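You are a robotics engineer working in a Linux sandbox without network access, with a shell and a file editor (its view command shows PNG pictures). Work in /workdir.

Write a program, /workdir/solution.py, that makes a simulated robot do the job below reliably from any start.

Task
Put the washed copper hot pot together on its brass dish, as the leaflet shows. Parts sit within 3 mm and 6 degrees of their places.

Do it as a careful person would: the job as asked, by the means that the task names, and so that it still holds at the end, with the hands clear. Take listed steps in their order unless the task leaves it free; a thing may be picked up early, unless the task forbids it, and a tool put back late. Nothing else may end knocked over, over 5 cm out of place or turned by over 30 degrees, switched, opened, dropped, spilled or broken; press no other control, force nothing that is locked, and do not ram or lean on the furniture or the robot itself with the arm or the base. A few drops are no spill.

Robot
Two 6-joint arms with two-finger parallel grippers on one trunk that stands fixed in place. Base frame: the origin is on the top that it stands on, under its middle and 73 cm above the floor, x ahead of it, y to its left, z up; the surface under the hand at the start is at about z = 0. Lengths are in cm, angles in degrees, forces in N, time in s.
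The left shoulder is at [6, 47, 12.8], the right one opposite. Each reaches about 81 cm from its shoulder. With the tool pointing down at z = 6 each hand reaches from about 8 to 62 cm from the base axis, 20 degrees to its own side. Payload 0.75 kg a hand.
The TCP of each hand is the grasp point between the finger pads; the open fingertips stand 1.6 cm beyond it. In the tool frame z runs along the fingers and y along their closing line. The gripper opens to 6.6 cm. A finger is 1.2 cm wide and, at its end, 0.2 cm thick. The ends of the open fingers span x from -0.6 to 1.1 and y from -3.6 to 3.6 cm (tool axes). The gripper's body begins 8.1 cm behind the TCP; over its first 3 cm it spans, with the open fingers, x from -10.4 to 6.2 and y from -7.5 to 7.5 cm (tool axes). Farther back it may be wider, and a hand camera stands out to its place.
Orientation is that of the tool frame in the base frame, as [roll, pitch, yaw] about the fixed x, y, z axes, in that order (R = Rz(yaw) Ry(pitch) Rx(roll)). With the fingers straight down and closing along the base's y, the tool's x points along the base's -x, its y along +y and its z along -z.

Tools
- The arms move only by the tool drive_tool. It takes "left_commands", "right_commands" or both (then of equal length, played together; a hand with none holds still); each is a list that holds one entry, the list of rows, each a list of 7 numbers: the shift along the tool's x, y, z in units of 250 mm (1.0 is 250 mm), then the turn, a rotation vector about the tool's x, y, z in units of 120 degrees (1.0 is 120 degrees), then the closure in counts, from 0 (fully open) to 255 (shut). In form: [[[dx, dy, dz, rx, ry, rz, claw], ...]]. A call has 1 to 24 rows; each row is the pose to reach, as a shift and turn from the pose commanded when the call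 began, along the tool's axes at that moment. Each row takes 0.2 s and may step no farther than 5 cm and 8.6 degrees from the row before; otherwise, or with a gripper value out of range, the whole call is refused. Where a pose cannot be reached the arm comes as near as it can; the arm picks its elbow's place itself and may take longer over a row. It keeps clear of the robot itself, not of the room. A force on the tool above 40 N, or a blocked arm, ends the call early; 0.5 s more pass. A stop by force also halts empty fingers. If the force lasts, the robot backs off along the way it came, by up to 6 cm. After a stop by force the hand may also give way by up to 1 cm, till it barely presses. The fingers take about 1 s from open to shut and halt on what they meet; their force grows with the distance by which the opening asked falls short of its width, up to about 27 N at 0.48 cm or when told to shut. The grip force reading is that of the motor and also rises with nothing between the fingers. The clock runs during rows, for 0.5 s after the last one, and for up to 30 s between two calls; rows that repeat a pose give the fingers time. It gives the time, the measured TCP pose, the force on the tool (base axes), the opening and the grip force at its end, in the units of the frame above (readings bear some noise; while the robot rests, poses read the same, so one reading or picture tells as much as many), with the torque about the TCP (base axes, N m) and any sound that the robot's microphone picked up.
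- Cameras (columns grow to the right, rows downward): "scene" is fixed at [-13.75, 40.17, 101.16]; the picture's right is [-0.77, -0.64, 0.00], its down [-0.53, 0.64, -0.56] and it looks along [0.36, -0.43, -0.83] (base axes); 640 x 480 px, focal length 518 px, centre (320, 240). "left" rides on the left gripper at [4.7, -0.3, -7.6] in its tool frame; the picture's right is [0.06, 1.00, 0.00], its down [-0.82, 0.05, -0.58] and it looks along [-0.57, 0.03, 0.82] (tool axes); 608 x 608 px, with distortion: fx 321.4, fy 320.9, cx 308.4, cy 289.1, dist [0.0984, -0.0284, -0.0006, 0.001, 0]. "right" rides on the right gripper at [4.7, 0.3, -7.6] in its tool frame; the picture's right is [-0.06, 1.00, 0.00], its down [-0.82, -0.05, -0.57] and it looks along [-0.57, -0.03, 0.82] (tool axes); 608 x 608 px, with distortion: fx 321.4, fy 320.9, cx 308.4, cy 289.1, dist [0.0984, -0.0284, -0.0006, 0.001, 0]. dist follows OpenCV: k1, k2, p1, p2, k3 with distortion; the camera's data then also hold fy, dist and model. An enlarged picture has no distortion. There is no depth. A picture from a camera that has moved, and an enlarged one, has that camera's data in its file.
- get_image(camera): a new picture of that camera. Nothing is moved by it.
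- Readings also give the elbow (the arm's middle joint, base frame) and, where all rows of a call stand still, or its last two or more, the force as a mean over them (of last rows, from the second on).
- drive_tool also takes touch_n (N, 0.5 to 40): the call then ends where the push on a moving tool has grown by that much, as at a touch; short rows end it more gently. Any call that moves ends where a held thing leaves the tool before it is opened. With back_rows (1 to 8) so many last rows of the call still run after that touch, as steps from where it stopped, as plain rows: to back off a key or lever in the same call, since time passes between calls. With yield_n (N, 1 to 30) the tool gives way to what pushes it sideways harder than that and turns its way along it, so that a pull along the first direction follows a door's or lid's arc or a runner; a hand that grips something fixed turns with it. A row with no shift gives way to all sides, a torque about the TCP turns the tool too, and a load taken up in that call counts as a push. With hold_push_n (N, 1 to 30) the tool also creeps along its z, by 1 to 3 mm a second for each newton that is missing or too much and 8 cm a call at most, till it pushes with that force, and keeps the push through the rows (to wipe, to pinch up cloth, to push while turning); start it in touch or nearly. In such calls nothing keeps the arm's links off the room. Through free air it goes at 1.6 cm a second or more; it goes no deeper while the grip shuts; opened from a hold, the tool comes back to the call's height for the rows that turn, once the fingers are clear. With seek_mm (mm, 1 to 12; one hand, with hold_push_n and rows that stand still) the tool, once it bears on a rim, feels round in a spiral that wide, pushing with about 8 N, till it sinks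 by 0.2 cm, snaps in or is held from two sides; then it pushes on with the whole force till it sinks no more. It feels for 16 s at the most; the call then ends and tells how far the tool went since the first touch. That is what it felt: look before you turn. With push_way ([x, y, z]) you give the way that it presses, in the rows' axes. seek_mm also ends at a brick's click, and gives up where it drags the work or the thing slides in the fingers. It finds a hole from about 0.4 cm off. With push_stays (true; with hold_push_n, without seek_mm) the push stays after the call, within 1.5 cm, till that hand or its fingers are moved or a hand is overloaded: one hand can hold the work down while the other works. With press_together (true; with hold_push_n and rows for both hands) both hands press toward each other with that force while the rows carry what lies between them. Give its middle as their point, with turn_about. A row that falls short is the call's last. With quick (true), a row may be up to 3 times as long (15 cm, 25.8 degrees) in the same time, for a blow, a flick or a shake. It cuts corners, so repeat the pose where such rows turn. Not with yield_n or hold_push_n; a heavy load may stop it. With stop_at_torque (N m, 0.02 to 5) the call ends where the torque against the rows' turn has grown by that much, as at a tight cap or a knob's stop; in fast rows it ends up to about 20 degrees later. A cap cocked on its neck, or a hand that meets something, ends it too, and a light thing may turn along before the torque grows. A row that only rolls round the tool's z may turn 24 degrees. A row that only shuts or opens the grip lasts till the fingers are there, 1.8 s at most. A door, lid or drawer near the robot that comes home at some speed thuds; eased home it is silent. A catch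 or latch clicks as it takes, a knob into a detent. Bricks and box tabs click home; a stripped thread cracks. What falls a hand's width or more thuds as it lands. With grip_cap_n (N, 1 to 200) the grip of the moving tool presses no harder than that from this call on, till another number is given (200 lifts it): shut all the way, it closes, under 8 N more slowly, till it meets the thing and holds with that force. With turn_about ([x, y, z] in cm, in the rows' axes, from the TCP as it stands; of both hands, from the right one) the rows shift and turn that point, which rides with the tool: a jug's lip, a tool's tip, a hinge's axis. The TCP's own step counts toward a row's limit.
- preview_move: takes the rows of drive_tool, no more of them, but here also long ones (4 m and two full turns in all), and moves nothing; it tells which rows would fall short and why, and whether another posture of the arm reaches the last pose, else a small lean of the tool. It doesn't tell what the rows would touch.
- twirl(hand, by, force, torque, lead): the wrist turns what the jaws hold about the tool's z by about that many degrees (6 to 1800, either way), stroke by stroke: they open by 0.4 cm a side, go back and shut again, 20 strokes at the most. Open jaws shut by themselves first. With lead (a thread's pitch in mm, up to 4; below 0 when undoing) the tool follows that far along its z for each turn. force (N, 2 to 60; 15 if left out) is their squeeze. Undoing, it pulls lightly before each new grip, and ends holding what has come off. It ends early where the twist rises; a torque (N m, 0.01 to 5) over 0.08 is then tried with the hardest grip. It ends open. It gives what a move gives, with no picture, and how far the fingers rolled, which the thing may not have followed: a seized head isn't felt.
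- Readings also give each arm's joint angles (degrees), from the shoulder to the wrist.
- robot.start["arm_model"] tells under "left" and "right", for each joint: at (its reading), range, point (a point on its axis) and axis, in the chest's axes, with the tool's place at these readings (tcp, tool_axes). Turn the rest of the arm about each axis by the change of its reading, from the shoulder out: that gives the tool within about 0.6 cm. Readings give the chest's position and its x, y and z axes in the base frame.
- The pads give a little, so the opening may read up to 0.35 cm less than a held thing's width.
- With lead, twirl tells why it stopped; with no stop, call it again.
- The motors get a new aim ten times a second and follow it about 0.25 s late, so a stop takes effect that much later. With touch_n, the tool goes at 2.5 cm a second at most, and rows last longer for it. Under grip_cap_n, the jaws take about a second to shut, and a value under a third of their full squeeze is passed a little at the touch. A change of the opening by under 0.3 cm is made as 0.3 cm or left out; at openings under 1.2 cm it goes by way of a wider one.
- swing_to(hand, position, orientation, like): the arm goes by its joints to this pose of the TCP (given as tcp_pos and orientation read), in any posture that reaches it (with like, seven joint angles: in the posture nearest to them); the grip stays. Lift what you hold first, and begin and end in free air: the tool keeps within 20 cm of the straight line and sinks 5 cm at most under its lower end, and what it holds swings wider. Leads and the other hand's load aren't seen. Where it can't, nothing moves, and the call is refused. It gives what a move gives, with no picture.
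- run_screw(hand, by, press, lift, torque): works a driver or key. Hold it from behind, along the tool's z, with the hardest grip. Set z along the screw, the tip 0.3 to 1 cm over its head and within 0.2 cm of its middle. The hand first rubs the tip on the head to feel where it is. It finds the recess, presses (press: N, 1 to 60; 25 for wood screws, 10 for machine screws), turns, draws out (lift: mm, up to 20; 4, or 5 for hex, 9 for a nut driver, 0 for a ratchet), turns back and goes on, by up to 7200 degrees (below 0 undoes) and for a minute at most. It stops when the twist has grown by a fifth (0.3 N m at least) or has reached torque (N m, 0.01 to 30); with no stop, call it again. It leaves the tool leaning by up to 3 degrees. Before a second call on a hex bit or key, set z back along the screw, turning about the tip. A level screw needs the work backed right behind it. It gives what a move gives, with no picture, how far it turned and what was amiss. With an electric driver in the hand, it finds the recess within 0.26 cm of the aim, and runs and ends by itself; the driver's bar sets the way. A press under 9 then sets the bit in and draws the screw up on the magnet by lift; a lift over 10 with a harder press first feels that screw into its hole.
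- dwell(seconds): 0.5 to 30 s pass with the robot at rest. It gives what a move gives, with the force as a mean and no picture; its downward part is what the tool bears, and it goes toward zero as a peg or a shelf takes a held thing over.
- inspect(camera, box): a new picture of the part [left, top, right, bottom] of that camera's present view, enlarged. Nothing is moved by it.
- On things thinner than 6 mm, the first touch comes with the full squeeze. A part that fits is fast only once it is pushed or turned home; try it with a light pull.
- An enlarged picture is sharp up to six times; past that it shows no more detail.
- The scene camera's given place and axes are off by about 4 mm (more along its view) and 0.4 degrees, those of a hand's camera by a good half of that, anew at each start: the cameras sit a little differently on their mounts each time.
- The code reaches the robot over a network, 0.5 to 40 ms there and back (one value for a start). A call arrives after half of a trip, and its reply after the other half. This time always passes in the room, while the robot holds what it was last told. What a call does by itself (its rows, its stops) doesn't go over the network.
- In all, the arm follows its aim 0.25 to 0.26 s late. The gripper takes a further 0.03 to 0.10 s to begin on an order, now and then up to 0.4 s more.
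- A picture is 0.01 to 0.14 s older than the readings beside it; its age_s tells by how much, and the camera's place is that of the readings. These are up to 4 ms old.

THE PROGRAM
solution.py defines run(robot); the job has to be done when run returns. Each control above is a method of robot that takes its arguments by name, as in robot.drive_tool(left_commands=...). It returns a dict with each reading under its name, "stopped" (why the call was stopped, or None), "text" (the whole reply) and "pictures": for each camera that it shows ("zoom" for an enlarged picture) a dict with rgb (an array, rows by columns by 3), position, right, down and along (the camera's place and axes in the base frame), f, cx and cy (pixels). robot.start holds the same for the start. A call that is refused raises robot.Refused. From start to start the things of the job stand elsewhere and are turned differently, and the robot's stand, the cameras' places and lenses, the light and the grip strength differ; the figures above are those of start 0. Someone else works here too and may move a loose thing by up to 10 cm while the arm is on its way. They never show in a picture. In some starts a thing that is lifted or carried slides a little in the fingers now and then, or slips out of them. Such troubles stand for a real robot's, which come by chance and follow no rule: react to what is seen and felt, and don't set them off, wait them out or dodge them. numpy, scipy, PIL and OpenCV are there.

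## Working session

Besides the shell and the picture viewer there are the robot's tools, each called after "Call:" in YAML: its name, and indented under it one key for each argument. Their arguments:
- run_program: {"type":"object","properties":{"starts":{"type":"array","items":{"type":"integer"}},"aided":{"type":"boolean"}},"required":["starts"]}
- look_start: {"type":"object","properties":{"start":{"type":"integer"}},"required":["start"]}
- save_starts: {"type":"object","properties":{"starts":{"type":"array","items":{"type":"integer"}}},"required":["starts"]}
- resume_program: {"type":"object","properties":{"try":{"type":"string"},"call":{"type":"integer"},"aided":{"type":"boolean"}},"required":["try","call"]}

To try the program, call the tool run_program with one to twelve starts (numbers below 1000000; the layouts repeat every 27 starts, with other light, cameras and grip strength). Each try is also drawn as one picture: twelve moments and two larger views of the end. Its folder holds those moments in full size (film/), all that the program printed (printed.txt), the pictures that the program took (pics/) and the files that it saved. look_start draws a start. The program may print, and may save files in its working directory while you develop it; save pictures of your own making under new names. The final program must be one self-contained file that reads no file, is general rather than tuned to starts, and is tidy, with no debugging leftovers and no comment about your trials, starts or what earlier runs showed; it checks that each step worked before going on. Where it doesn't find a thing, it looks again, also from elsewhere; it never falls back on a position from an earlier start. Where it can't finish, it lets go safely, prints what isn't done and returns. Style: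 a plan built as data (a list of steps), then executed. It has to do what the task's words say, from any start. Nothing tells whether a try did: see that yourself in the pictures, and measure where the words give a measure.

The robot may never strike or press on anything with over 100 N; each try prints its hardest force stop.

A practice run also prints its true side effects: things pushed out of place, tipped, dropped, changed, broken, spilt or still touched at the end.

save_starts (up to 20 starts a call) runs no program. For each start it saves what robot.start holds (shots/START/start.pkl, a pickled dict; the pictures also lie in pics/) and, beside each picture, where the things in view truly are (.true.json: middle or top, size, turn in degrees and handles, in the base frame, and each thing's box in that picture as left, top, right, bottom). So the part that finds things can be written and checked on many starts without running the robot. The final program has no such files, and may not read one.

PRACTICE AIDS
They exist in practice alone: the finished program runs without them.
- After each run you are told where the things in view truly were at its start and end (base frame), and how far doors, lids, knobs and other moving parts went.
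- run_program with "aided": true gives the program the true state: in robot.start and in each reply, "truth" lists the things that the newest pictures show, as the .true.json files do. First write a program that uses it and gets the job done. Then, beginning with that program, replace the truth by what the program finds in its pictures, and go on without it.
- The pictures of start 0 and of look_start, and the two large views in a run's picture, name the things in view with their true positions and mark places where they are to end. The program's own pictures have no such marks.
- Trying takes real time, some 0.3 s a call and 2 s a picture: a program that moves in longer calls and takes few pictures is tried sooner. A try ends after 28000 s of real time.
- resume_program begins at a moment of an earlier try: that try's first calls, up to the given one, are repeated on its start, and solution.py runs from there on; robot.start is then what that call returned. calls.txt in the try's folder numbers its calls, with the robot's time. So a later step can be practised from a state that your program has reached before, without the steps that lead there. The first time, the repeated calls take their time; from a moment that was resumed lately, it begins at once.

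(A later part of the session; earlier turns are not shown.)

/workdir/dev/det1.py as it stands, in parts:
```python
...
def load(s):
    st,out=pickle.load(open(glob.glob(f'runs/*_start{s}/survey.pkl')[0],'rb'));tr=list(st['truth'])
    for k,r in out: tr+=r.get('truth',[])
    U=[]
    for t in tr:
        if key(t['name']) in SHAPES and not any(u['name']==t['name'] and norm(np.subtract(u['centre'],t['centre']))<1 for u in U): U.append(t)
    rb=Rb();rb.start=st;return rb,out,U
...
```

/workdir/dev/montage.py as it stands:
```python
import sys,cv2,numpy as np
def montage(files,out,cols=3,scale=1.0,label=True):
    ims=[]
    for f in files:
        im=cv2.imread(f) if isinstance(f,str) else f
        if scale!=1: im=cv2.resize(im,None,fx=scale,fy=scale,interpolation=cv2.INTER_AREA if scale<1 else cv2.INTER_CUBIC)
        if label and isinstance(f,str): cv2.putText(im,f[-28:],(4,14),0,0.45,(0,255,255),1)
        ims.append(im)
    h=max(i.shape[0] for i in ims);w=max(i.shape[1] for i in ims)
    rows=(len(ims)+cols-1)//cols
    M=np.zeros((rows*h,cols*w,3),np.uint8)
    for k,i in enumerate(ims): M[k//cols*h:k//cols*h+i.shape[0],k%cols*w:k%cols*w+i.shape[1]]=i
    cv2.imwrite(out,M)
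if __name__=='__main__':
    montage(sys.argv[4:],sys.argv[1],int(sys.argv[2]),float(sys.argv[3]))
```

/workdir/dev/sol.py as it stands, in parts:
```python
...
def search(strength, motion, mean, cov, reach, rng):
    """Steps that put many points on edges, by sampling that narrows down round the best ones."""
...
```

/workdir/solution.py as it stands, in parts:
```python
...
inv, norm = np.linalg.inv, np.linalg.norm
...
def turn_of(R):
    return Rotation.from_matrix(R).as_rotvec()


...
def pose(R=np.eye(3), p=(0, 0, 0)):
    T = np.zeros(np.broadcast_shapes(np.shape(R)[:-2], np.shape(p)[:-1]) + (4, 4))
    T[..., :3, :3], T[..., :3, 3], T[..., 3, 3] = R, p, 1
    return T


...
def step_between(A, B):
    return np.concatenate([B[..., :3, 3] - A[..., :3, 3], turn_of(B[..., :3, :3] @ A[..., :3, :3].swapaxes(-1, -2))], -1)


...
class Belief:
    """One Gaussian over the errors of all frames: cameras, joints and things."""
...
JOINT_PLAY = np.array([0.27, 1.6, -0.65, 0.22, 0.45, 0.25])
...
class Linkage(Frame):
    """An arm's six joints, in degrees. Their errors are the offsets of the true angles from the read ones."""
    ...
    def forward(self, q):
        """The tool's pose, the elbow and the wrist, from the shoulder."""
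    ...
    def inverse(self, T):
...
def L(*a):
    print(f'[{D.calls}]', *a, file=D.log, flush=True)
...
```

```bash
cd /workdir; head -c 1500 runs/028_start282/calls.txt; echo; sed -n 208,222p runs/028_start282/calls.txt | cut -c1-600; awk -F'[][]' '$2>=168 && $2<=176' runs/028_start282/log.txt | cut -c1-200; ls dev
```

```text
1 4.5 s drive_tool
2 7.4 s drive_tool
3 7.4 s inspect
4 7.5 s inspect
5 7.5 s inspect
6 7.5 s inspect
7 24.7 s drive_tool
8 24.8 s get_image
9 28.5 s drive_tool
10 31.4 s drive_tool
11 34.3 s drive_tool
12 34.4 s get_image
13 37.6 s drive_tool
14 40.5 s drive_tool
15 44.4 s drive_tool
16 44.4 s get_image
17 48.9 s drive_tool
18 48.9 s get_image
19 51.6 s drive_tool
20 55.3 s drive_tool
21 56.9 s drive_tool
22 58.4 s drive_tool
23 60.8 s drive_tool
24 64.7 s drive_tool
25 68.1 s drive_tool
26 71.4 s drive_tool
27 71.4 s inspect
28 71.7 s get_image
29 74.4 s drive_tool
30 76.9 s drive_tool
31 79.4 s drive_tool
32 81.7 s drive_tool
33 84.0 s drive_tool
34 86.3 s drive_tool
35 86.3 s inspect
36 86.5 s get_image
37 90.0 s drive_tool
38 93.1 s drive_tool
39 93.1 s inspect
40 93.3 s get_image
41 94.4 s drive_tool
42 96.1 s drive_tool
43 96.1 s inspect
44 96.3 s get_image
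45 101.4 s drive_tool
46 105.2 s drive_tool
47 108.5 s drive_tool
48 108.5 s inspect
49 108.5 s inspect
50 108.6 s inspect
51 108.6 s inspect
52 112.7 s drive_tool
53 115.8 s drive_tool
54 115.8 s get_image
55 121.0 s drive_tool
56 123.3 s drive_tool
57 123.3 s get_image
58 126.2 s drive_tool
59 129.5 s drive_tool
60 132.6 s drive_tool
61 132.6 s inspect
62 132.6 s inspect
63 132.6 s inspect
64 132.6 s inspect
65 137.4 s drive_tool
66 137.4 s get_image
67 142.3 s drive_tool
68 142.3 s get_image
69 144.8 s drive_tool
70 148.3 s drive_tool
71 150.7 s drive_tool
72 152.9 s drive_tool
73 154.4 s drive_tool
74 156.2 s dr
208 418.3 s drive_tool
209 420.6 s drive_tool
210 422.2 s drive_tool
211 423.9 s drive_tool
212 427.0 s drive_tool
213 428.0 s drive_tool
214 429.9 s drive_tool
215 431.9 s drive_tool
216 433.9 s drive_tool
217 435.9 s drive_tool
218 437.4 s drive_tool
219 438.8 s drive_tool
220 440.1 s drive_tool
221 441.5 s drive_tool
222 443.4 s drive_tool
[168]   settle 1 calls, off [-0.15 -0.15 -0.47] 0.9 sag [ 0.06 -0.91 -0.48  0.28 -0.09  0.24]
[168] PLACE pot right
[168]   route right 37 to [40.68  9.85 18.84] zmax 19.9 q [59. 45. 50. -0. 36. -4.]
[170]   route left 26 to [41.22 26.43 19.6 ] zmax 25.2 q [ -9.  14.  94. -51.  74. 105.]
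[172]   grip 6.6 -> 6.6
[173]    fit l pedestal OK  0.60/407/0.6 step [-0.18  0.1  -0.06] [-0.2 -0.2 -0.1] chi 1.2 sd 0.27
[173]    fit l dish OK  0.53/424/0.5 step [-0.05  0.07  0.02] [ 0.  0. -0.] chi 1.1 sd 0.10
[173]    fit l grate OK  0.49/47/0.2 step [0.01 0.   0.01] [-0. -0.  0.] chi 0.3 sd 0.14
[173]    fit l pot OK  0.62/297/0.8 step [0.69 0.88 0.18] [ 7.3 -3.9  0. ] chi 4.5 sd 0.30 0.62 0.63
[174]    fit r pot OK  0.77/228/0.5 step [0.3  0.52 0.05] [ 0.3 -0.4 -0. ] chi 3.9 sd 0.15
[174]   watch None rel [0.13 0.82 3.5 ] tilt 7.9 yaw -119.3 sd [0.1  0.1  0.06] misfit [0.83 4.92] []
[174] TROUBLE in place the pot cannot be brought to its seat in this grip
[174] RECOVER
[174]   grip 6.6 -> 6.6
[174]   grip 6.6 -> 6.6
[175] SETDOWN [ 42.2 -12.    0.8]
[175]   route right 38 to [ 42.33 -11.87  12.74] zmax 21.4 q [ 57.  29.  85. -48.  52.  80.]
[176] TEXT stopped in row 3 (right hand): the force on the tool passed its limit at 40 N (the reading []
__pycache__
an1.py
an2.py
an3.py
an4.py
arm.py
armerr.pkl
armerr.py
aud.py
ba.pkl
ba1.py
ba2.pkl
ba2.py
ba3.py
ba4.py
bias1.py
build.py
cal.pkl
cal2.py
calib.py
cum.py
det1.py
det2.py
det3.py
det_a.pkl
det_b.pkl
ed.py
exp1.py
fing.py
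fing2.py
fing3.py
fitsdb.py
hooks.py
hy2.py
hy3.py
hy4.py
hy5.py
hy6.py
hy7.py
hy8.py
hy9.py
jl.py
kin.py
leaf.png
m1.png
m2.png
m3.png
montage.py
plantest.py
res.pkl
routedbg.py
seats.py
selfc.py
selfc2.py
selfc3.py
selfc4.py
show1.py
show2.py
sol.py
stress.py
stress2.py
sum.sh
t1.py
t2.py
t3.py
tools.py
truth.pkl
yaw1.py
yaw2.py
yaw3.py
```

```bash
cd /workdir; for t in BAD OK; do grep -h "fit [lr]" runs/02[3-8]*/log.txt | grep $t | awk '{n=$4; k=5; if ($5 ~ /^[12]$/) k=6; split($(k+1),a,"/"); if (a[2]>=25 && a[3]>=0.45) {b=int(a[1]*20)/20; c[n" "b]++}} END {for (k in c) print k":"c[k]}' | sort | awk '{s[$1]=s[$1]" "$2} END {for (k in s) print k, s[k]}'; echo; done
```

```text
pan  0.15:2 0.25:39 0.2:14 0.3:12
pipe  0.05:1 0.25:8 0.2:4 0:1
lid  0.25:2 0.2:1
damper  0.25:5 0.3:1 0:1
pot  0:3
pedestal  0.25:1 0:1
grate  0.05:2 0.15:2 0.1:3 0.25:2 0:1

pan  0.35:113 0.3:67 0.45:142 0.4:137 0.55:76 0.5:113 0.65:20 0.6:46 0.75:1 0.7:15
pipe  0.35:12 0.3:5 0.45:127 0.4:34 0.55:230 0.5:279 0.65:30 0.6:170 0.75:4 0.7:5
dish  0.35:18 0.3:1 0.45:254 0.4:128 0.55:177 0.5:289 0.65:13 0.6:48 0.7:2
lid  0.35:37 0.3:8 0.45:273 0.4:78 0.55:586 0.5:485 0.65:247 0.6:448 0.75:28 0.7:111 0.8:2
damper  0.35:19 0.3:14 0.45:68 0.4:48 0.55:133 0.5:140 0.65:55 0.6:97 0.75:2 0.7:18
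pot  0.35:6 0.3:1 0.45:37 0.4:23 0.55:231 0.5:93 0.65:159 0.6:275 0.75:152 0.7:109 0.85:1 0.8:72
pedestal  0.35:5 0.3:3 0.45:165 0.4:50 0.55:157 0.5:210 0.65:13 0.6:83 0.7:1
grate  0.35:5 0.3:3 0.45:36 0.4:19 0.55:100 0.5:51 0.65:141 0.6:117 0.75:78 0.7:130 0.85:12 0.8:43 0.9:3
fingers  0.75:3 0.85:42 0.8:14 0.95:1 0.9:32
```

```bash
cd /workdir; cat dev/exp1.py; cat dev/build.py; cat runs/027_start235/printed.txt | head -70 | cut -c1-250
```

```text
import pickle
def run(robot):
    job = Job(robot); arm = job.arms[0]; rng = np.random.default_rng(1); out = []
    job.park(arm); job.park(job.arms[1])
    def rd(): return arm.joints.read.copy()
    for name, q in (('far', [-60, 45, 32, 0, 85, 0]), ('mid', [-55, 25, 65, 0, 80, 0])):
        q = np.array(q, float); job.travel(arm, arm.base.T @ arm.joints.forward(q)[0]); c = arm.aim.copy()
        for i in range(14):
            a = c + rng.normal(size=6) * [.4, 1, .8, .4, .5, .3]; q0 = rd(); arm.send(a[None]); r = [rd()]
            for _ in range(2): arm.note(robot.dwell(seconds=0.5)); r.append(rd())
            out.append((name, 'step', a, q0, r))
        for mode, amp in (('d1', [1.5, 1.5, 1.25, 1.25, 1, 1, .5, .5]), ('d2', [2.5, 2.5, 2, 2, 1.5, 1.5, 1, 1]), ('d3', [1.5, 1.45, 1.4, 1.3, 1.2, 1.1, 1, .9, .8, .7, .6, .4])):
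            for i in range(14):
                a = c + rng.normal(size=6) * [.2, .4, .4, .2, .3, .2]; q0 = rd()
                arm.send(np.array([a + k * (-1) ** j * JOINT_PLAY * [1, 1, -1, 1, 1, 1] for j, k in enumerate(amp)] + [a])); r = [rd()]
                out.append((name, mode, a, q0, r))
    pickle.dump(out, open('exp.pkl', 'wb'))
import glob,os,sys
def source(dev=False):
    return ''.join(open(f).read() for f in sorted(glob.glob('/workdir/src/*.py')))+(open('/workdir/dev/hooks.py').read() if dev else '')
if __name__=='__main__':
    open('/workdir/solution.py','w').write(source(sys.argv[1:]!=['final']))
start tcp [29.31, 12.68, 16.88] q [71.1, 38.6, 0.0, 49.5, -9.0, 59.6, 18.0] F [-0.7 -4.7 -1.9] open 4.42 
move 0.0 2.0 2 tcp [29.28, 12.56, 18.27] q [71.1, 39.1, 0.0, 45.6, -8.9, 63.6, 17.4] F [ -7.2 -22.7 -11.1] open 4.42 
move -4.0 -0.0 8 tcp [27.75, 9.25, 17.09] q [71.4, 30.0, 0.0, 63.4, -9.4, 56.1, 19.2] F [ 8.1 22.7 -1. ] open 4.42 
move -4.0 -0.0 2 tcp [26.51, 5.39, 16.95] q [71.4, 21.4, 0.0, 77.4, -10.2, 51.2, 20.1] F [ 6.9 19.7 -4.2] open 4.42 
move -4.0 -0.0 2 tcp [25.08, 1.61, 17.43] q [71.7, 13.3, 0.0, 88.7, -11.1, 47.8, 21.4] F [ 5.2 16.6 -4.2] open 4.42 
move 4.0 0.0 4 tcp [26.2, 4.87, 18.52] q [71.7, 19.0, 0.0, 78.6, -10.6, 51.0, 20.5] F [ -4.7 -14.1  -8.9] open 4.42 
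move 2.0 0.0 4 tcp [26.85, 6.82, 18.42] q [71.6, 23.3, 0.0, 72.0, -10.2, 53.2, 19.8] F [ -5.5 -16.   -9.9] open 4.42 
move 2.0 0.0 4 tcp [27.5, 8.73, 18.39] q [71.6, 27.7, 0.0, 65.0, -9.8, 55.8, 19.2] F [ -6.3 -18.1  -9.4] open 4.42 
move -1.0 -0.0 8 tcp [27.4, 8.26, 17.02] q [71.5, 27.4, 0.0, 67.8, -9.7, 54.1, 19.2] F [ 7.  22.8 -1.5] open 4.42 
move -1.0 -0.0 8 tcp [27.01, 7.21, 16.92] q [71.5, 25.2, 0.0, 71.5, -9.7, 52.9, 19.6] F [ 6.6 21.1 -2.7] open 4.42 
move -1.0 -0.0 8 tcp [26.7, 6.25, 16.83] q [71.5, 23.1, 0.0, 75.0, -10.0, 51.7, 20.0] F [ 8.2 20.9 -3.9] open 4.42 
move -1.0 -0.0 8 tcp [26.38, 5.28, 16.88] q [71.5, 21.0, 0.0, 78.1, -10.1, 50.6, 20.2] F [ 6.6 19.9 -5.1] open 4.42 
move -4.0 -0.0 1 tcp [25.19, 1.6, 17.33] q [71.5, 13.2, 0.0, 89.1, -10.8, 47.2, 21.2] F [ 6.2 15.7 -4.3] open 4.42 
```

```bash
cd /workdir; python3 - <<'E'
import pickle,glob,numpy as np
s=pickle.load(open(sorted(glob.glob('shots/*/start.pkl'))[0],'rb'))
m=s['arm_model']['left']; p=np.array([m['point'][i] for i in (1,3,5)]+[m['tcp']]); print(p[0]+s['chest position'], np.linalg.norm(np.diff(p,axis=0),axis=1)); print(s.keys())
E
cat > dev/exp2.py <<'E'
np.set_printoptions(precision=2, suppress=True, linewidth=200)
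class X:
    def __init__(s, robot, side):
        s.r, s.side = robot, side
        s.L = Linkage(Belief(), LEN, None); s.sh = pose(p=(6, 47 if side == 'left' else -47, 12.8)); s.note(robot.start); s.aim = s.q.copy()
    def note(s, r):
        R = Rotation.from_euler("xyz", r[s.side + "_orientation"], degrees=True).as_matrix()
        s.T = pose(R, r[s.side + "_tcp_pos"]); s.q = s.L.inverse(inv(s.sh) @ s.T)
        s.w = np.r_[r[s.side + '_wrist_force'], r[s.side + '_ft_torque']]
        J = step_between(s.L.forward(s.q)[0], s.L.forward(s.q + .01 * np.eye(6))[0]) / np.radians(.01)
        J[:, :3] /= 100; s.tau = J @ s.w
    def go(s, tag, aims):
        aims = np.array(aims, float)
        rows = inv(s.L.forward(s.aim)[0]) @ s.L.forward(aims)[0]
        rows = np.c_[rows[:, :3, 3] / 25, np.degrees(turn_of(rows[:, :3, :3])) / 120]
        r = s.r.drive_tool(**{s.side + '_commands': [[[*map(float, row), 255] for row in rows]]})
        s.note(r); s.aim = s.q.copy() if r['stopped'] else aims[-1]
        print(tag, 'q', s.q.round(1), 'F', s.w[:3].round(), round(norm(s.w[:3])), 'tau', s.tau, (r['stopped'] or '')[:20])
        if r['stopped'] and not hasattr(s, 'told'): s.told = 1; print(r['stopped'])
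    def by(s, d, n=4):
        s.go(str(d), [s.aim + np.array(d) * (k + 1) / n for k in range(n)])
def run(robot):
    x = X(robot, 'left'); print(x.q, x.w, x.tau)
    for d in ([0,-4,0,0,0,0],[0,0,-3,0,0,0],[0,0,3,0,0,0],[0,4,0,0,0,0],[0,-4,0,0,0,0],[0,0,-3,0,0,0],[0,0,0,0,3,0],[0,0,0,0,-3,0],[0,0,0,3,0,0],[0,0,0,-3,0,0],[0,0,0,0,0,3],[0,0,0,0,0,-3],[2,0,0,0,0,0],[-2,0,0,0,0,0],
              [0,-4,6,0,-2,0],[0,4,-6,0,2,0],[0,-4,6,0,0,0],[0,4,-6,0,0,0]):
        x.by(d)
E
python3 - <<'E'
import pickle,glob,numpy as np
s=pickle.load(open(sorted(glob.glob('/workdir/shots/*/start.pkl'))[0],'rb'))
m=s['arm_model']['left']; p=np.array([m['point'][i] for i in (1,3,5)]+[m['tcp']]); L=np.linalg.norm(np.diff(p,axis=0),axis=1)
open('/workdir/solution.py','w').write(''.join(open(f).read() for f in sorted(glob.glob('/workdir/src/*.py')))+f'\nLEN=np.array({L.tolist()})\n'+open('/workdir/dev/exp2.py').read())
E
```

```text
[ 6.01 47.01 12.81] [30.58742552 29.99394272 19.97205297]
dict_keys(['stopped', 'text', 'clock', 'left_tcp_pos', 'left_orientation', 'left_wrist_force', 'left_ft_torque', 'left_opening', 'left_finger_force', 'left_joint angles', 'left_elbow', 'right_tcp_pos', 'right_orientation', 'right_wrist_force', 'right_ft_torque', 'right_opening', 'right_finger_force', 'right_joint angles', 'right_elbow', 'chest position', 'chest axes', 'pictures', 'arm_model'])
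```

Call:
resume_program:
  try: "028_start282"
  call: 212

```text
start 282: the program ran to its end; ended at 451 s after 18 calls; force stops 10, the hardest at 40 N; side effects: pot bowl is still touched; picture: runs/029_start282/film.png
truly, at the start (base frame, cm): brass dish middle [40.3, 9.9, 1.7], turned 156.0 degrees; ash pan middle [21.3, 16.0, 2.1], turned -153.0 degrees; charcoal grate middle [22.5, -31.9, 1.6], turned -44.0 degrees; copper pedestal middle [39.2, 27.2, 3.8], turned 1.0 degrees; copper pot middle [38.9, -28.3, 5.8], turned -90.0 degrees; half lid middle [42.1, 47.8, 2.3], turned -49.0 degrees; half lid middle [14.6, 30.5, 2.0], turned 95.0 degrees; chimney pipe middle [19.9, -18.3, 4.1], turned 88.0 degrees; damper middle [16.5, -9.7, 2.1], turned -114.0 degrees; white prep board middle [35.0, 6.7, 0.4], turned -89.0 degrees; hot pot leaflet middle [65.8, 3.9, 13.3], turned -91.0 degrees
truly, at the end (base frame, cm): brass dish middle [40.3, 9.9, 1.7], turned 156.0 degrees; ash pan middle [40.4, 9.9, 2.7], turned -140.0 degrees; charcoal grate middle [40.4, 9.9, 4.1], turned -7.0 degrees; copper pedestal middle [40.3, 9.9, 4.4], turned -14.0 degrees; copper pot middle [37.6, -11.5, 6.3], turned 166.0 degrees; half lid middle [42.1, 47.8, 2.3], turned -49.0 degrees; half lid middle [14.6, 30.5, 2.0], turned 95.0 degrees; chimney pipe middle [19.9, -18.3, 4.1], turned 88.0 degrees; damper middle [16.5, -9.7, 2.1], turned -114.0 degrees; white prep board middle [35.0, 6.7, 0.4], turned -89.0 degrees; hot pot leaflet middle [65.8, 3.9, 13.3], turned -91.0 degrees
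1.82  49.7   57.09   3.38  26.54  -2.56] [  5.1   -9.5  -13.7   -0.24  -0.02   0.01] [-0.04  8.62  3.29 -0.15  0.29 -0.08]
[0, -4, 0, 0, 0, 0] q [-61.9  49.8  57.    3.1  27.   -2.6] F [-2.  4. -2.] 5 tau [-0.11  1.46  1.7   0.07  0.66  0.07] stopped in row 4 (le
stopped in row 4 (left hand): the force on the tool passed its limit at 40 N (the readings are from after the stop); the commanded pose is now the measured one
[0, 0, -3, 0, 0, 0] q [-61.8  49.8  54.7   3.1  27.3  -2.5] F [-10.  18.  -6.] 21 tau [0.2  3.96 6.6  0.01 3.35 0.03] 
[0, 0, 3, 0, 0, 0] q [-61.9  49.9  57.4   3.6  26.6  -2.9] F [-1.  2. -2.] 4 tau [-0.06  1.55  1.51  0.03  0.54  0.04] 
[0, 4, 0, 0, 0, 0] q [-61.9  51.9  55.6   3.3  26.1  -2.5] F [-2.  3. 13.] 13 tau [ 0.21 -8.22 -4.44  0.15 -1.06  0.04] 
[0, -4, 0, 0, 0, 0] q [-61.9  50.8  57.2   3.1  25.8  -2.3] F [ 10. -19.  -4.] 22 tau [-0.44  1.78 -3.33  0.08 -2.6   0.09] 
[0, 0, -3, 0, 0, 0] q [-61.9  50.8  55.2   3.7  26.8  -3. ] F [ -4.   7. -10.] 13 tau [-0.33  6.95  6.12  0.    2.42  0.11] 
[0, 0, 0, 0, 3, 0] q [-61.9  50.8  55.    3.6  29.5  -3. ] F [ -5.   8. -10.] 13 tau [-0.48  6.47  5.92 -0.1   2.33  0.03] 
[0, 0, 0, 0, -3, 0] q [-61.9  50.8  54.9   3.3  27.1  -2.6] F [-0.  2. -7.] 7 tau [0.5  4.75 3.53 0.04 1.45 0.01] 
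[0, 0, 0, 3, 0, 0] q [-61.9  50.8  54.8   5.8  26.9  -2.5] F [-2.  2. -6.] 7 tau [-0.22  4.36  3.49 -0.21  1.47 -0.1 ] 
[0, 0, 0, -3, 0, 0] q [-61.9  50.7  54.8   3.4  26.7  -2.6] F [ 2. -4. -6.] 8 tau [0.13 4.48 2.1  0.09 0.61 0.08] 
[0, 0, 0, 0, 0, 3] q [-61.9  50.7  54.8   3.4  26.7  -0.3] F [ 0. -0. -7.] 7 tau [ 0.08  4.91  3.11 -0.16  1.03 -0.13] 
[0, 0, 0, 0, 0, -3] q [-61.9  50.7  54.7   3.   26.8  -2.1] F [-0.  2. -7.] 7 tau [0.27 4.92 3.55 0.06 1.41 0.04] 
[2, 0, 0, 0, 0, 0] q [-59.9  50.8  54.6   3.1  26.8  -2.2] F [-3.  3. -8.] 9 tau [-0.66  5.27  4.22 -0.06  1.51  0.06] 
[-2, 0, 0, 0, 0, 0] q [-61.8  50.7  54.8   3.3  26.7  -2.7] F [ 4. -7. -5.] 10 tau [ 0.07  3.48  0.67  0.01 -0.18  0.01] 
[0, -4, 6, 0, -2, 0] q [-61.8  49.8  59.    3.2  25.1  -2.5] F [-8. 14. -2.] 17 tau [-0.07  1.99  4.67  0.09  2.4   0.12] stopped in row 4 (le
[0, 4, -6, 0, 2, 0] q [-61.8  53.   52.8   2.9  27.   -2.5] F [-9. 17.  4.] 20 tau [ 0.31 -2.38  2.2   0.15  1.84  0.1 ] 
[0, -4, 6, 0, 0, 0] q [-61.8  50.4  57.7   2.8  26.4  -2.4] F [ 10. -19.   3.] 21 tau [-0.26 -2.38 -5.88  0.1  -3.14  0.07] 
[0, 4, -6, 0, 0, 0] q [-61.8  53.   52.9   2.9  27.1  -2.5] F [-10.  16.   4.] 20 tau [-0.56 -2.11  2.5   0.01  2.23  0.07]
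```

```bash
cd /workdir; python3 - <<'E'
s=open('solution.py').read()
i=s.rindex('def run(robot):')
s=s[:i]+'''def run(robot):
    x = X(robot, 'left')
    x.by([0,-2,-4,0,3,0]); x.by([0,-3,-3,0,3,0]); x.by([0,-3,-3,0,3,0])
    base = x.q.copy() + [0,-1.2,-.5,0,0,0]
    def move(tag, d, amp, sign, n=12, half=1):
        a = x.aim.copy(); P = JOINT_PLAY * [1,1,sign,1,1,1]
        rows = [a + np.array(d) * (k + 1) / n + amp * (-1) ** (k // half) * P for k in range(n)]
        rows += [a + d + amp * f * (-1) ** k * P for k, f in enumerate((.7,.7,.35,.35,0))]
        x.go(f'{tag} amp {amp} sign {sign} half {half}', rows)
    for amp, sign, half in (0,1,1), (1,1,1), (1,-1,1), (1.5,-1,1), (1,-1,2), (1.5,-1,2), (2,-1,1):
        move('in ', np.array([0,-4,6,0,-2,0]), amp, sign, half=half)
        move('out', base - x.aim, amp, sign, half=half)
'''
open('solution.py','w').write(s)
E
```

```text
(no output)
```

Call:
resume_program:
  try: "028_start282"
  call: 212

```text
start 282: the program crashed; ended at 442 s after 8 calls; force stops 3, the hardest at 40 N; side effects: pot bowl is still touched; picture: runs/030_start282/film.png
truly, at the start (base frame, cm): brass dish middle [40.3, 9.9, 1.7], turned 156.0 degrees; ash pan middle [21.3, 16.0, 2.1], turned -153.0 degrees; charcoal grate middle [22.5, -31.9, 1.6], turned -44.0 degrees; copper pedestal middle [39.2, 27.2, 3.8], turned 1.0 degrees; copper pot middle [38.9, -28.3, 5.8], turned -90.0 degrees; half lid middle [42.1, 47.8, 2.3], turned -49.0 degrees; half lid middle [14.6, 30.5, 2.0], turned 95.0 degrees; chimney pipe middle [19.9, -18.3, 4.1], turned 88.0 degrees; damper middle [16.5, -9.7, 2.1], turned -114.0 degrees; white prep board middle [35.0, 6.7, 0.4], turned -89.0 degrees; hot pot leaflet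 middle [65.8, 3.9, 13.3], turned -91.0 degrees
truly, at the end (base frame, cm): brass dish middle [40.3, 9.9, 1.7], turned 156.0 degrees; ash pan middle [40.4, 9.9, 2.7], turned -140.0 degrees; charcoal grate middle [40.4, 9.9, 4.1], turned -7.0 degrees; copper pedestal middle [40.3, 9.9, 4.4], turned -14.0 degrees; copper pot middle [37.9, -11.7, 7.6], turned 166.0 degrees; half lid middle [42.1, 47.8, 2.3], turned -49.0 degrees; half lid middle [14.6, 30.5, 2.0], turned 95.0 degrees; chimney pipe middle [19.9, -18.3, 4.1], turned 88.0 degrees; damper middle [16.5, -9.7, 2.1], turned -114.0 degrees; white prep board middle [35.0, 6.7, 0.4], turned -89.0 degrees; hot pot leaflet middle [65.8, 3.9, 13.3], turned -91.0 degrees
[0, -2, -4, 0, 3, 0] q [-61.8  49.7  53.9   3.7  29.1  -3. ] F [ 14. -25. -21.] 36 tau [ 0.17 13.8   3.13 -0.12 -1.   -0.08] 
[0, -3, -3, 0, 3, 0] q [-61.9  49.8  52.8   3.5  30.5  -3. ] F [-1.  1. -2.] 2 tau [-0.17  0.76  0.64  0.05  0.12  0.05] stopped in row 3 (le
stopped in row 3 (left hand): the force on the tool passed its limit at 40 N (the readings are from after the stop); the commanded pose is now the measured one
[0, -3, -3, 0, 3, 0] q [-61.8  49.9  51.5   3.4  33.   -2.7] F [  7. -12. -16.] 21 tau [ 0.29 10.34  3.88 -0.15  0.06 -0.11] 
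in  amp 0 sign 1 half 1 q [-61.9  49.8  52.    3.6  33.4  -2.9] F [-1.  3. -3.] 4 tau [0.4  1.86 1.86 0.08 0.84 0.05] stopped in row 5 (le
out amp 0 sign 1 half 1 q [-61.8  49.8  51.5   3.4  33.   -2.7] F [-2.  3. -9.] 9 tau [-0.32  5.85  4.4  -0.01  1.59  0.09] 
in  amp 1 sign 1 half 1 q [-61.7  49.9  54.2   3.1  32.2  -2.5] F [-3.  4. -3.] 6 tau [-0.28  1.88  2.21  0.07  0.92  0.11] stopped in row 8 (le
out amp 1 sign 1 half 1 q [-61.9  50.4  52.3   4.   32.5  -3.4] F [  5.  -9. -10.] 14 tau [ 0.29  6.74  2.38 -0.    0.17  0.01] 
Traceback (most recent call last):
  File "solution.py", line 1756, in run
    move('in ', np.array([0,-4,6,0,-2,0]), amp, sign, half=half)
    ~~~~^^^^^^^^^^^^^^^^^^^^^^^^^^^^^^^^^^^^^^^^^^^^^^^^^^^^^^^^
  File "solution.py", line 1754, in move
    x.go(f'{tag} amp {amp} sign {sign} half {half}', rows)
    ~~~~^^^^^^^^^^^^^^^^^^^^^^^^^^^^^^^^^^^^^^^^^^^^^^^^^^
  File "solution.py", line 1740, in go
    r = s.r.drive_tool(**{s.side + '_commands': [[[*map(float, row), 255] for row in rows]]})
Refused: row 2 steps farther than a row can; nothing moved
```

```bash
cd /workdir; ls runs/030_start282/film runs/028_start282/film; python3 dev/montage.py /tmp/m.png 2 1.0 $(ls runs/030_start282/film/* | tail -2) $(ls runs/028_start282/film/* | sed -n '10,11p')
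```

```text
runs/028_start282/film:
00_0s.png
01_38s.png
02_57s.png
03_84s.png
04_109s.png
05_142s.png
06_172s.png
07_219s.png
08_276s.png
09_344s.png
10_403s.png
11_495s.png

runs/030_start282/film:
00_424s.png
01_424s.png
02_424s.png
03_424s.png
04_424s.png
05_424s.png
06_442s.png
07_442s.png
08_442s.png
09_442s.png
10_442s.png
11_442s.png
```

View /tmp/m.png

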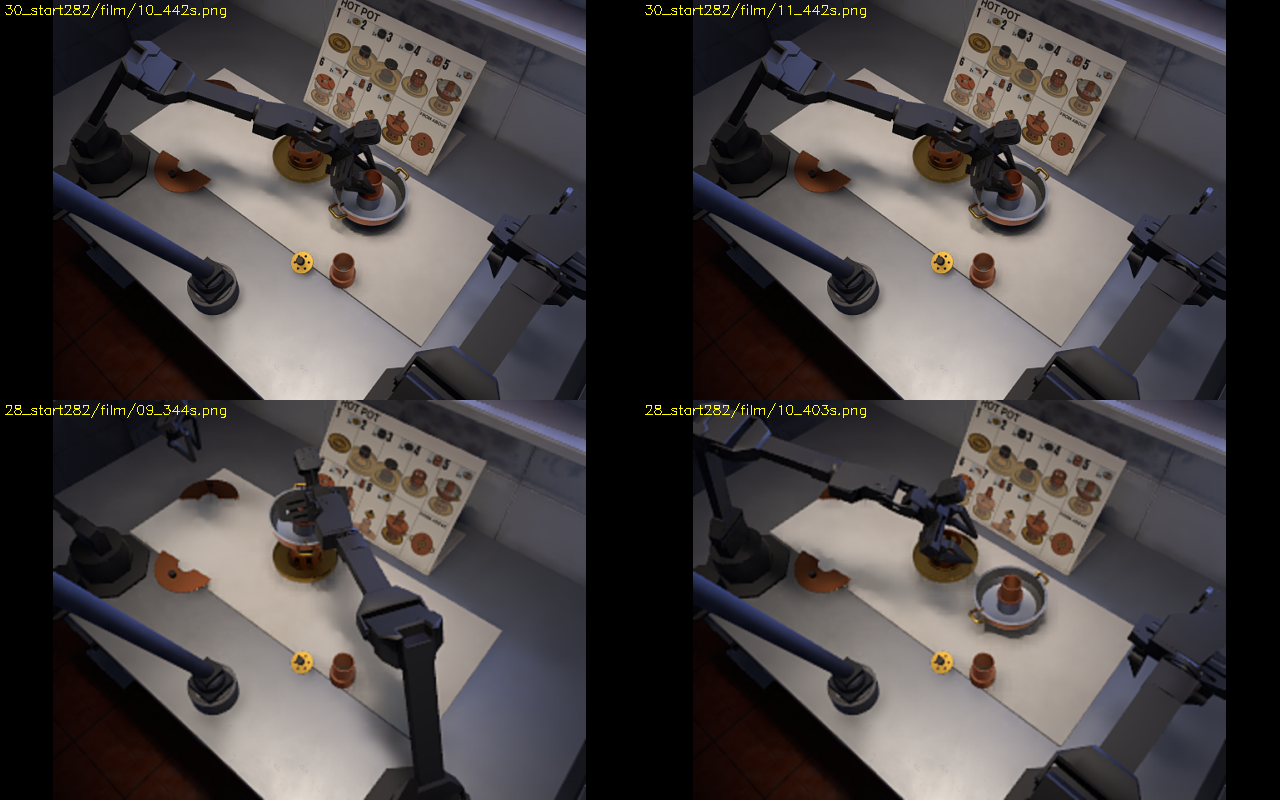

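```bash
cd /workdir; cat > dev/potreach.py <<'E'
import glob,re,numpy as np
rows=[]
for f in sorted(glob.glob('runs/0*/log.txt')):
    if int(f[5:8])<15: continue
    L=open(f).read().split('\n'); cur=None
    def geo(q):
        a=np.radians(q[1]); b=np.radians(q[1]+q[2]); return 30.6*np.sin(a)+30*np.sin(b)
    for i,l in enumerate(L):
        m=re.search(r'PICK (\w+).*? (left|right) lean (-?\d+) \[(.*?)\].*q \[(.*?)\]',l)
        if m:
            cur=None
            if m[1]=='pot':
                p=np.array(m[4].split(),float); q=np.array(m[5].split(),float); side=m[2]; sh=np.array([6,47 if side=='left' else -47])
                cur=[f[5:-8],'pick',side,int(m[3]),np.hypot(*(p[:2]-sh)),geo(q),q[1],q[2],0]; rows.append(cur); want=False
        elif cur and ('PLACE pot' in l or 'SETDOWN' in l): want='place' if 'PLACE' in l else 'down'
        elif cur and want and 'route '+side in l:
            m=re.search(r'to \[(.*?)\].*q \[(.*?)\]',l); p=np.array(m[1].split(),float); q=np.array(m[2].split(),float)
            cur=[f[5:-8],want,side,cur[3],np.hypot(*(p[:2]-sh)),geo(q),q[1],q[2],0]; rows.append(cur); want=False
        elif cur and 'TEXT stopped' in l: cur[-1]+=1
        elif 'SURVEY' in l: cur=None
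rows.sort(key=lambda r:-(r[4]+r[5]))
print(len(rows))
for r in rows[:45]: print(*r[:4],*[f'{v:.0f}' for v in r[4:]], f'm={(r[4]+r[5])/2:.1f}')
print([ (r[0],r[1],round((r[4]+r[5])/2),r[-1]) for r in rows[45:] if r[-1]])
E
python3 dev/potreach.py
```

```text
158
018_start201 place right -40 67 54 52 32 1 m=60.2
018_start201 pick left -40 66 54 53 48 1 m=59.8
028_start282 pick left -50 67 52 50 59 4 m=59.5
018_start201 pick left -30 64 54 53 44 0 m=59.2
028_start282 place right -50 67 52 45 50 0 m=59.1
021_start201 place right -50 66 51 45 51 0 m=58.9
025_start228 place right -50 67 51 44 51 0 m=58.9
028_start255 place right -50 66 51 44 52 0 m=58.7
028_start255 place right -50 66 51 44 52 0 m=58.7
028_start282 down left -50 65 51 47 59 4 m=58.3
028_start282 down left -50 65 51 47 59 8 m=58.3
025_start223 place right -50 65 50 42 56 0 m=57.8
028_start250 place right -50 65 50 42 56 0 m=57.8
018_start201 down left -40 64 51 46 55 0 m=57.6
018_start201 down left -30 62 52 47 49 0 m=57.1
028_start235 pick left -40 63 51 46 61 0 m=57.1
018_start201 down left -30 62 52 46 50 1 m=56.9
023_start212 place right -50 64 49 39 60 0 m=56.4
024_start208 place right -50 63 49 39 61 0 m=56.1
021_start208 place right -50 63 49 39 61 0 m=56.1
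028_start262 place right -50 64 48 38 62 0 m=55.9
026_start239 place right -50 63 48 38 61 0 m=55.9
023_start208 place right -50 63 48 38 61 0 m=55.9
026_start235 place right -50 63 48 38 61 4 m=55.9
028_start235 place right -50 63 48 38 62 0 m=55.8
025_start226 place right -40 62 49 39 55 0 m=55.6
024_start221 place right -50 63 48 37 63 0 m=55.6
018_start203 place right -20 59 52 47 34 0 m=55.4
018_start203 place right -20 59 52 47 35 0 m=55.4
024_start220 place right -40 62 49 38 57 0 m=55.2
025_start225 place right -40 62 49 38 57 0 m=55.2
028_start282 down left -50 60 49 42 66 5 m=54.6
026_start235 down right -50 59 48 38 66 4 m=53.6
028_start282 down left -50 60 46 37 75 4 m=53.2
024_start218 place right -40 59 46 33 66 0 m=52.5
018_start200 place right -20 56 49 38 50 0 m=52.3
025_start230 place right -40 59 46 32 66 0 m=52.3
026_start235 down right -50 57 45 33 74 4 m=51.0
021_start200 place right -30 56 46 31 64 0 m=50.7
025_start227 place right -30 55 46 31 63 0 m=50.6
026_start233 place right -30 55 45 30 65 0 m=50.1
015_start3 place right -10 52 48 37 51 0 m=50.1
023_start211 place right -20 54 47 33 58 0 m=50.1
023_start217 place right -30 55 45 30 65 0 m=49.9
021_start206 place right -30 55 45 30 66 0 m=49.8
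[('026_start235', 'down', 49, 4), ('018_start201', 'down', 48, 1), ('026_start235', 'down', 47, 4), ('028_start282', 'down', 46, 4), ('018_start201', 'down', 46, 1), ('018_start201', 'place', 46, 1), ('028_start282', 'down', 45, 4), ('026_start235', 'down', 44, 4), ('018_start201', 'down', 42, 1), ('026_start235', 'down', 42, 4), ('026_start235', 'down', 42, 4), ('026_start235', 'down', 41, 4), ('028_start262', 'pick', 36, 1), ('028_start282', 'down', 32, 4)]
```

```bash
cd /workdir; cat dev/stress.py dev/ed.py; ls shots | tr '\n' ' '; grep -n "bend\|stretch" src/*.py
```

```text
# random loose positions; full leg + routes + set-down routes
from tools import *
import sol,collections
ALL=pickle.load(open('dev/truth.pkl','rb'))
class Rb: pass
def put(arm,T):
    q=arm.solve(T);arm.joints.read=q;arm.joints.correct(0)
def park(arm): return pose(DOWN,arm.shoulder[:3,3]+[21,0,13])
rng=np.random.default_rng(int(sys.argv[1]));N=collections.Counter();fails=[];t0=time.time()
while time.time()-t0<float(sys.argv[2]):
    s=int(rng.integers(27))
    rb=Rb();rb.start=pickle.load(open(f'shots/{s}/start.pkl','rb'));B=Belief();arms=[Arm(rb,B,h) for h in('left','right')]
    things={n:Thing(B,n) for n in ['dish']+[p.part for p in PLAN]};k=0
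    for t in ALL[s]:
        n=key(t['name'])
        if n=='lid': k+=1;n=f'lid {k}'
        if n in things: things[n].local=truthpose(t);things[n].known=True
    P=Planner(arms,things)
    for a in arms: put(a,park(a));a.opening=6.6
    i=int(rng.choice([0,1,2,3,3,4,4,4,5,5,5,6,7]))
    for step in PLAN[:i]:
        things[step.part].reset(things[step.on].T@pose(about(2,step.yaw if step.yaw is not None else rng.uniform(0,360)),step.rise*UP),spread(1,1));things[step.part].known=True
    step=PLAN[i];th=things[step.part];seat=things[step.on].T@pose(about(2,step.yaw or 0),step.rise*UP)
    if not th.known: continue
    if rng.random()<.4:
        sp=list(P.free_spots(th));sp,c=sp[rng.integers(len(sp))];th.local=sp@th.spun(YAWS[(c+3*rng.random(len(c))).argmin()])
    else:
        T=shifted(th.T@th.spun(rng.uniform(-60,60)),np.r_[rng.uniform(-7,7,2),0])
        if (clearance(apply(T,th.shape.skin)+UP,P.obstacles(th))).min()<.5: continue
        th.local=T
    N['cases']+=1;what='';start=th.T[:3,3].copy()
    def route(arm,goal,w):
        global what;what=w;global last;last=(arm,goal);return P.route(arm,goal)
    try:
        for it in range(3):
            what='leg';arm,G,T,final=P.leg(th,step,seat)
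            h=P.hover(arm,th,th.T@G,th.shape.skin[:,2].max()-th.grip.low+1.3);route(arm,h,'hover');put(arm,shifted(th.T@G,3*UP));th.reset(inv(G),spread(1,1),arm.tool);arm.held=th;arm.opening=th.grip.width
            hov=T@pose(p=(0,step.aside,step.high))@G if final else shifted(T@G,3*UP)
            route(arm,hov,'carry' if final else 'relay');put(arm,hov)
            if final:
                put(arm,shifted(T@G,(step.low+3.5)*UP));what='rest';R=P.resting_place(arm);route(arm,shifted(R,3*UP)@G,'back')
            arm.held=None;arm.opening=6.6;th.reset(T,spread(1,1));put(arm,shifted(T@G,(th.shape.skin[:,2].max()-th.grip.low+2)*UP));route(arm,park(arm),'park');put(arm,park(arm))
            if final: break
            N['relays']+=1
        else: N['loop']+=1;print('loop',s,step.part,start)
    except Trouble as e:
        N[what]+=1;print(s,step.part,what,start,'dish',things['dish'].T[:2,3],e,flush=True)
        if what not in('leg','rest'):
            for a in arms: a.robot=None
            fails.append((P,arms.index(last[0]),last[1],what,step.part))
print(N);pickle.dump(fails,open(f'/tmp/fails{sys.argv[1]}.pkl','wb'))
def sub(p, old, new, count=1):
    p='/workdir/'+p;s=open(p).read(); assert old in s, (p, old); open(p,'w').write(s.replace(old,new) if count==0 else s.replace(old,new,count))
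def between(p, a, b, new):
    p='/workdir/'+p;s=open(p).read(); i=s.index(a); j=s.index(b,i) if b else len(s); open(p,'w').write(s[:i]+new+s[j:])
0 1 10 11 12 13 14 15 16 17 18 19 2 20 21 22 23 24 25 26 3 4 5 6 7 8 9 src/25_parts.py:9:    bends = [(8.3, -1.77, 4.4), (9.7, -1.6, 4.73), (10.28, -1.0, 4.75), (10.28, 1.0, 4.75), (9.7, 1.6, 4.73), (8.3, 1.77, 4.4)]
src/25_parts.py:10:    bends = [(side * x, y, z) for x, y, z in bends]
src/25_parts.py:11:    return [bends[i:i + 2] for i in (0, 2, 4)]
src/25_parts.py:71:    bend: float = BEND  # the elbow's bend that its weight calls for
src/25_parts.py:78:    "pot": Grip(7.4, 1.4, 4.55, 6.6, bend=66),
src/50_arm.py:54:        bend = arccos((d * d - a * a - b * b) / (2 * a * b))
src/50_arm.py:55:        M = (about(2, azimuth) @ about(1, shoulder + bend - 90)).swapaxes(-1, -2) @ T[..., :3, :3] @ FLANGE.T
src/50_arm.py:56:        return np.stack([azimuth, shoulder, bend, arctan(M[..., 1, 0], -M[..., 2, 0]), arccos(M[..., 0, 0]),
src/50_arm.py:99:    def bend(self):
src/50_arm.py:100:        """The bend of the elbow that suits the hand's load."""
src/50_arm.py:101:        return self.held.grip.bend if self.held else BEND
src/50_arm.py:104:    def stretch(q, bend):
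src/50_arm.py:105:        return ((bend - q[..., 2]).clip(0) / 6) ** 2
src/50_arm.py:107:    def strain(self, q, bend=BEND):
src/50_arm.py:108:        """How awkward a posture is, the more so with less bend in the elbow; infinite beyond the joints' ranges."""
src/50_arm.py:111:        return np.where((room > 0).all(axis=-1), cost + self.stretch(q, bend), np.inf)
src/50_arm.py:113:    def overstretched(self, q):
src/50_arm.py:115:        return q[..., 2] < (self.bend - 24 if self.held else JOINT_RANGE[2, 0])
src/50_arm.py:166:            if not stalls or self.joints.read[2] > self.bend + 5:
src/60_world.py:92:                cost = cost + arm.strain(q, thing.grip.bend + 2 * self.setbacks) / 2
src/60_world.py:146:        cost = arm.strain(q) + arm.strain(arm.solve(shifted(tools, 4 * UP)), thing.grip.bend)
src/60_world.py:244:        def bends(end, height, pull):
src/60_world.py:254:            return rows @ (1 + 0.25 * above) + arm.stretch(arm.solve(T), arm.bend - 8).max()
src/60_world.py:258:        options = [np.array(bends(first, height, a) + bends(last, height, b)[::-1])
src/80_job.py:37:        beyond = np.maximum.accumulate(~within & np.maximum.accumulate(within) | arm.overstretched(q))
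src/80_job.py:228:            if np.isinf(arm.strain(q)) or arm.overstretched(q):
```

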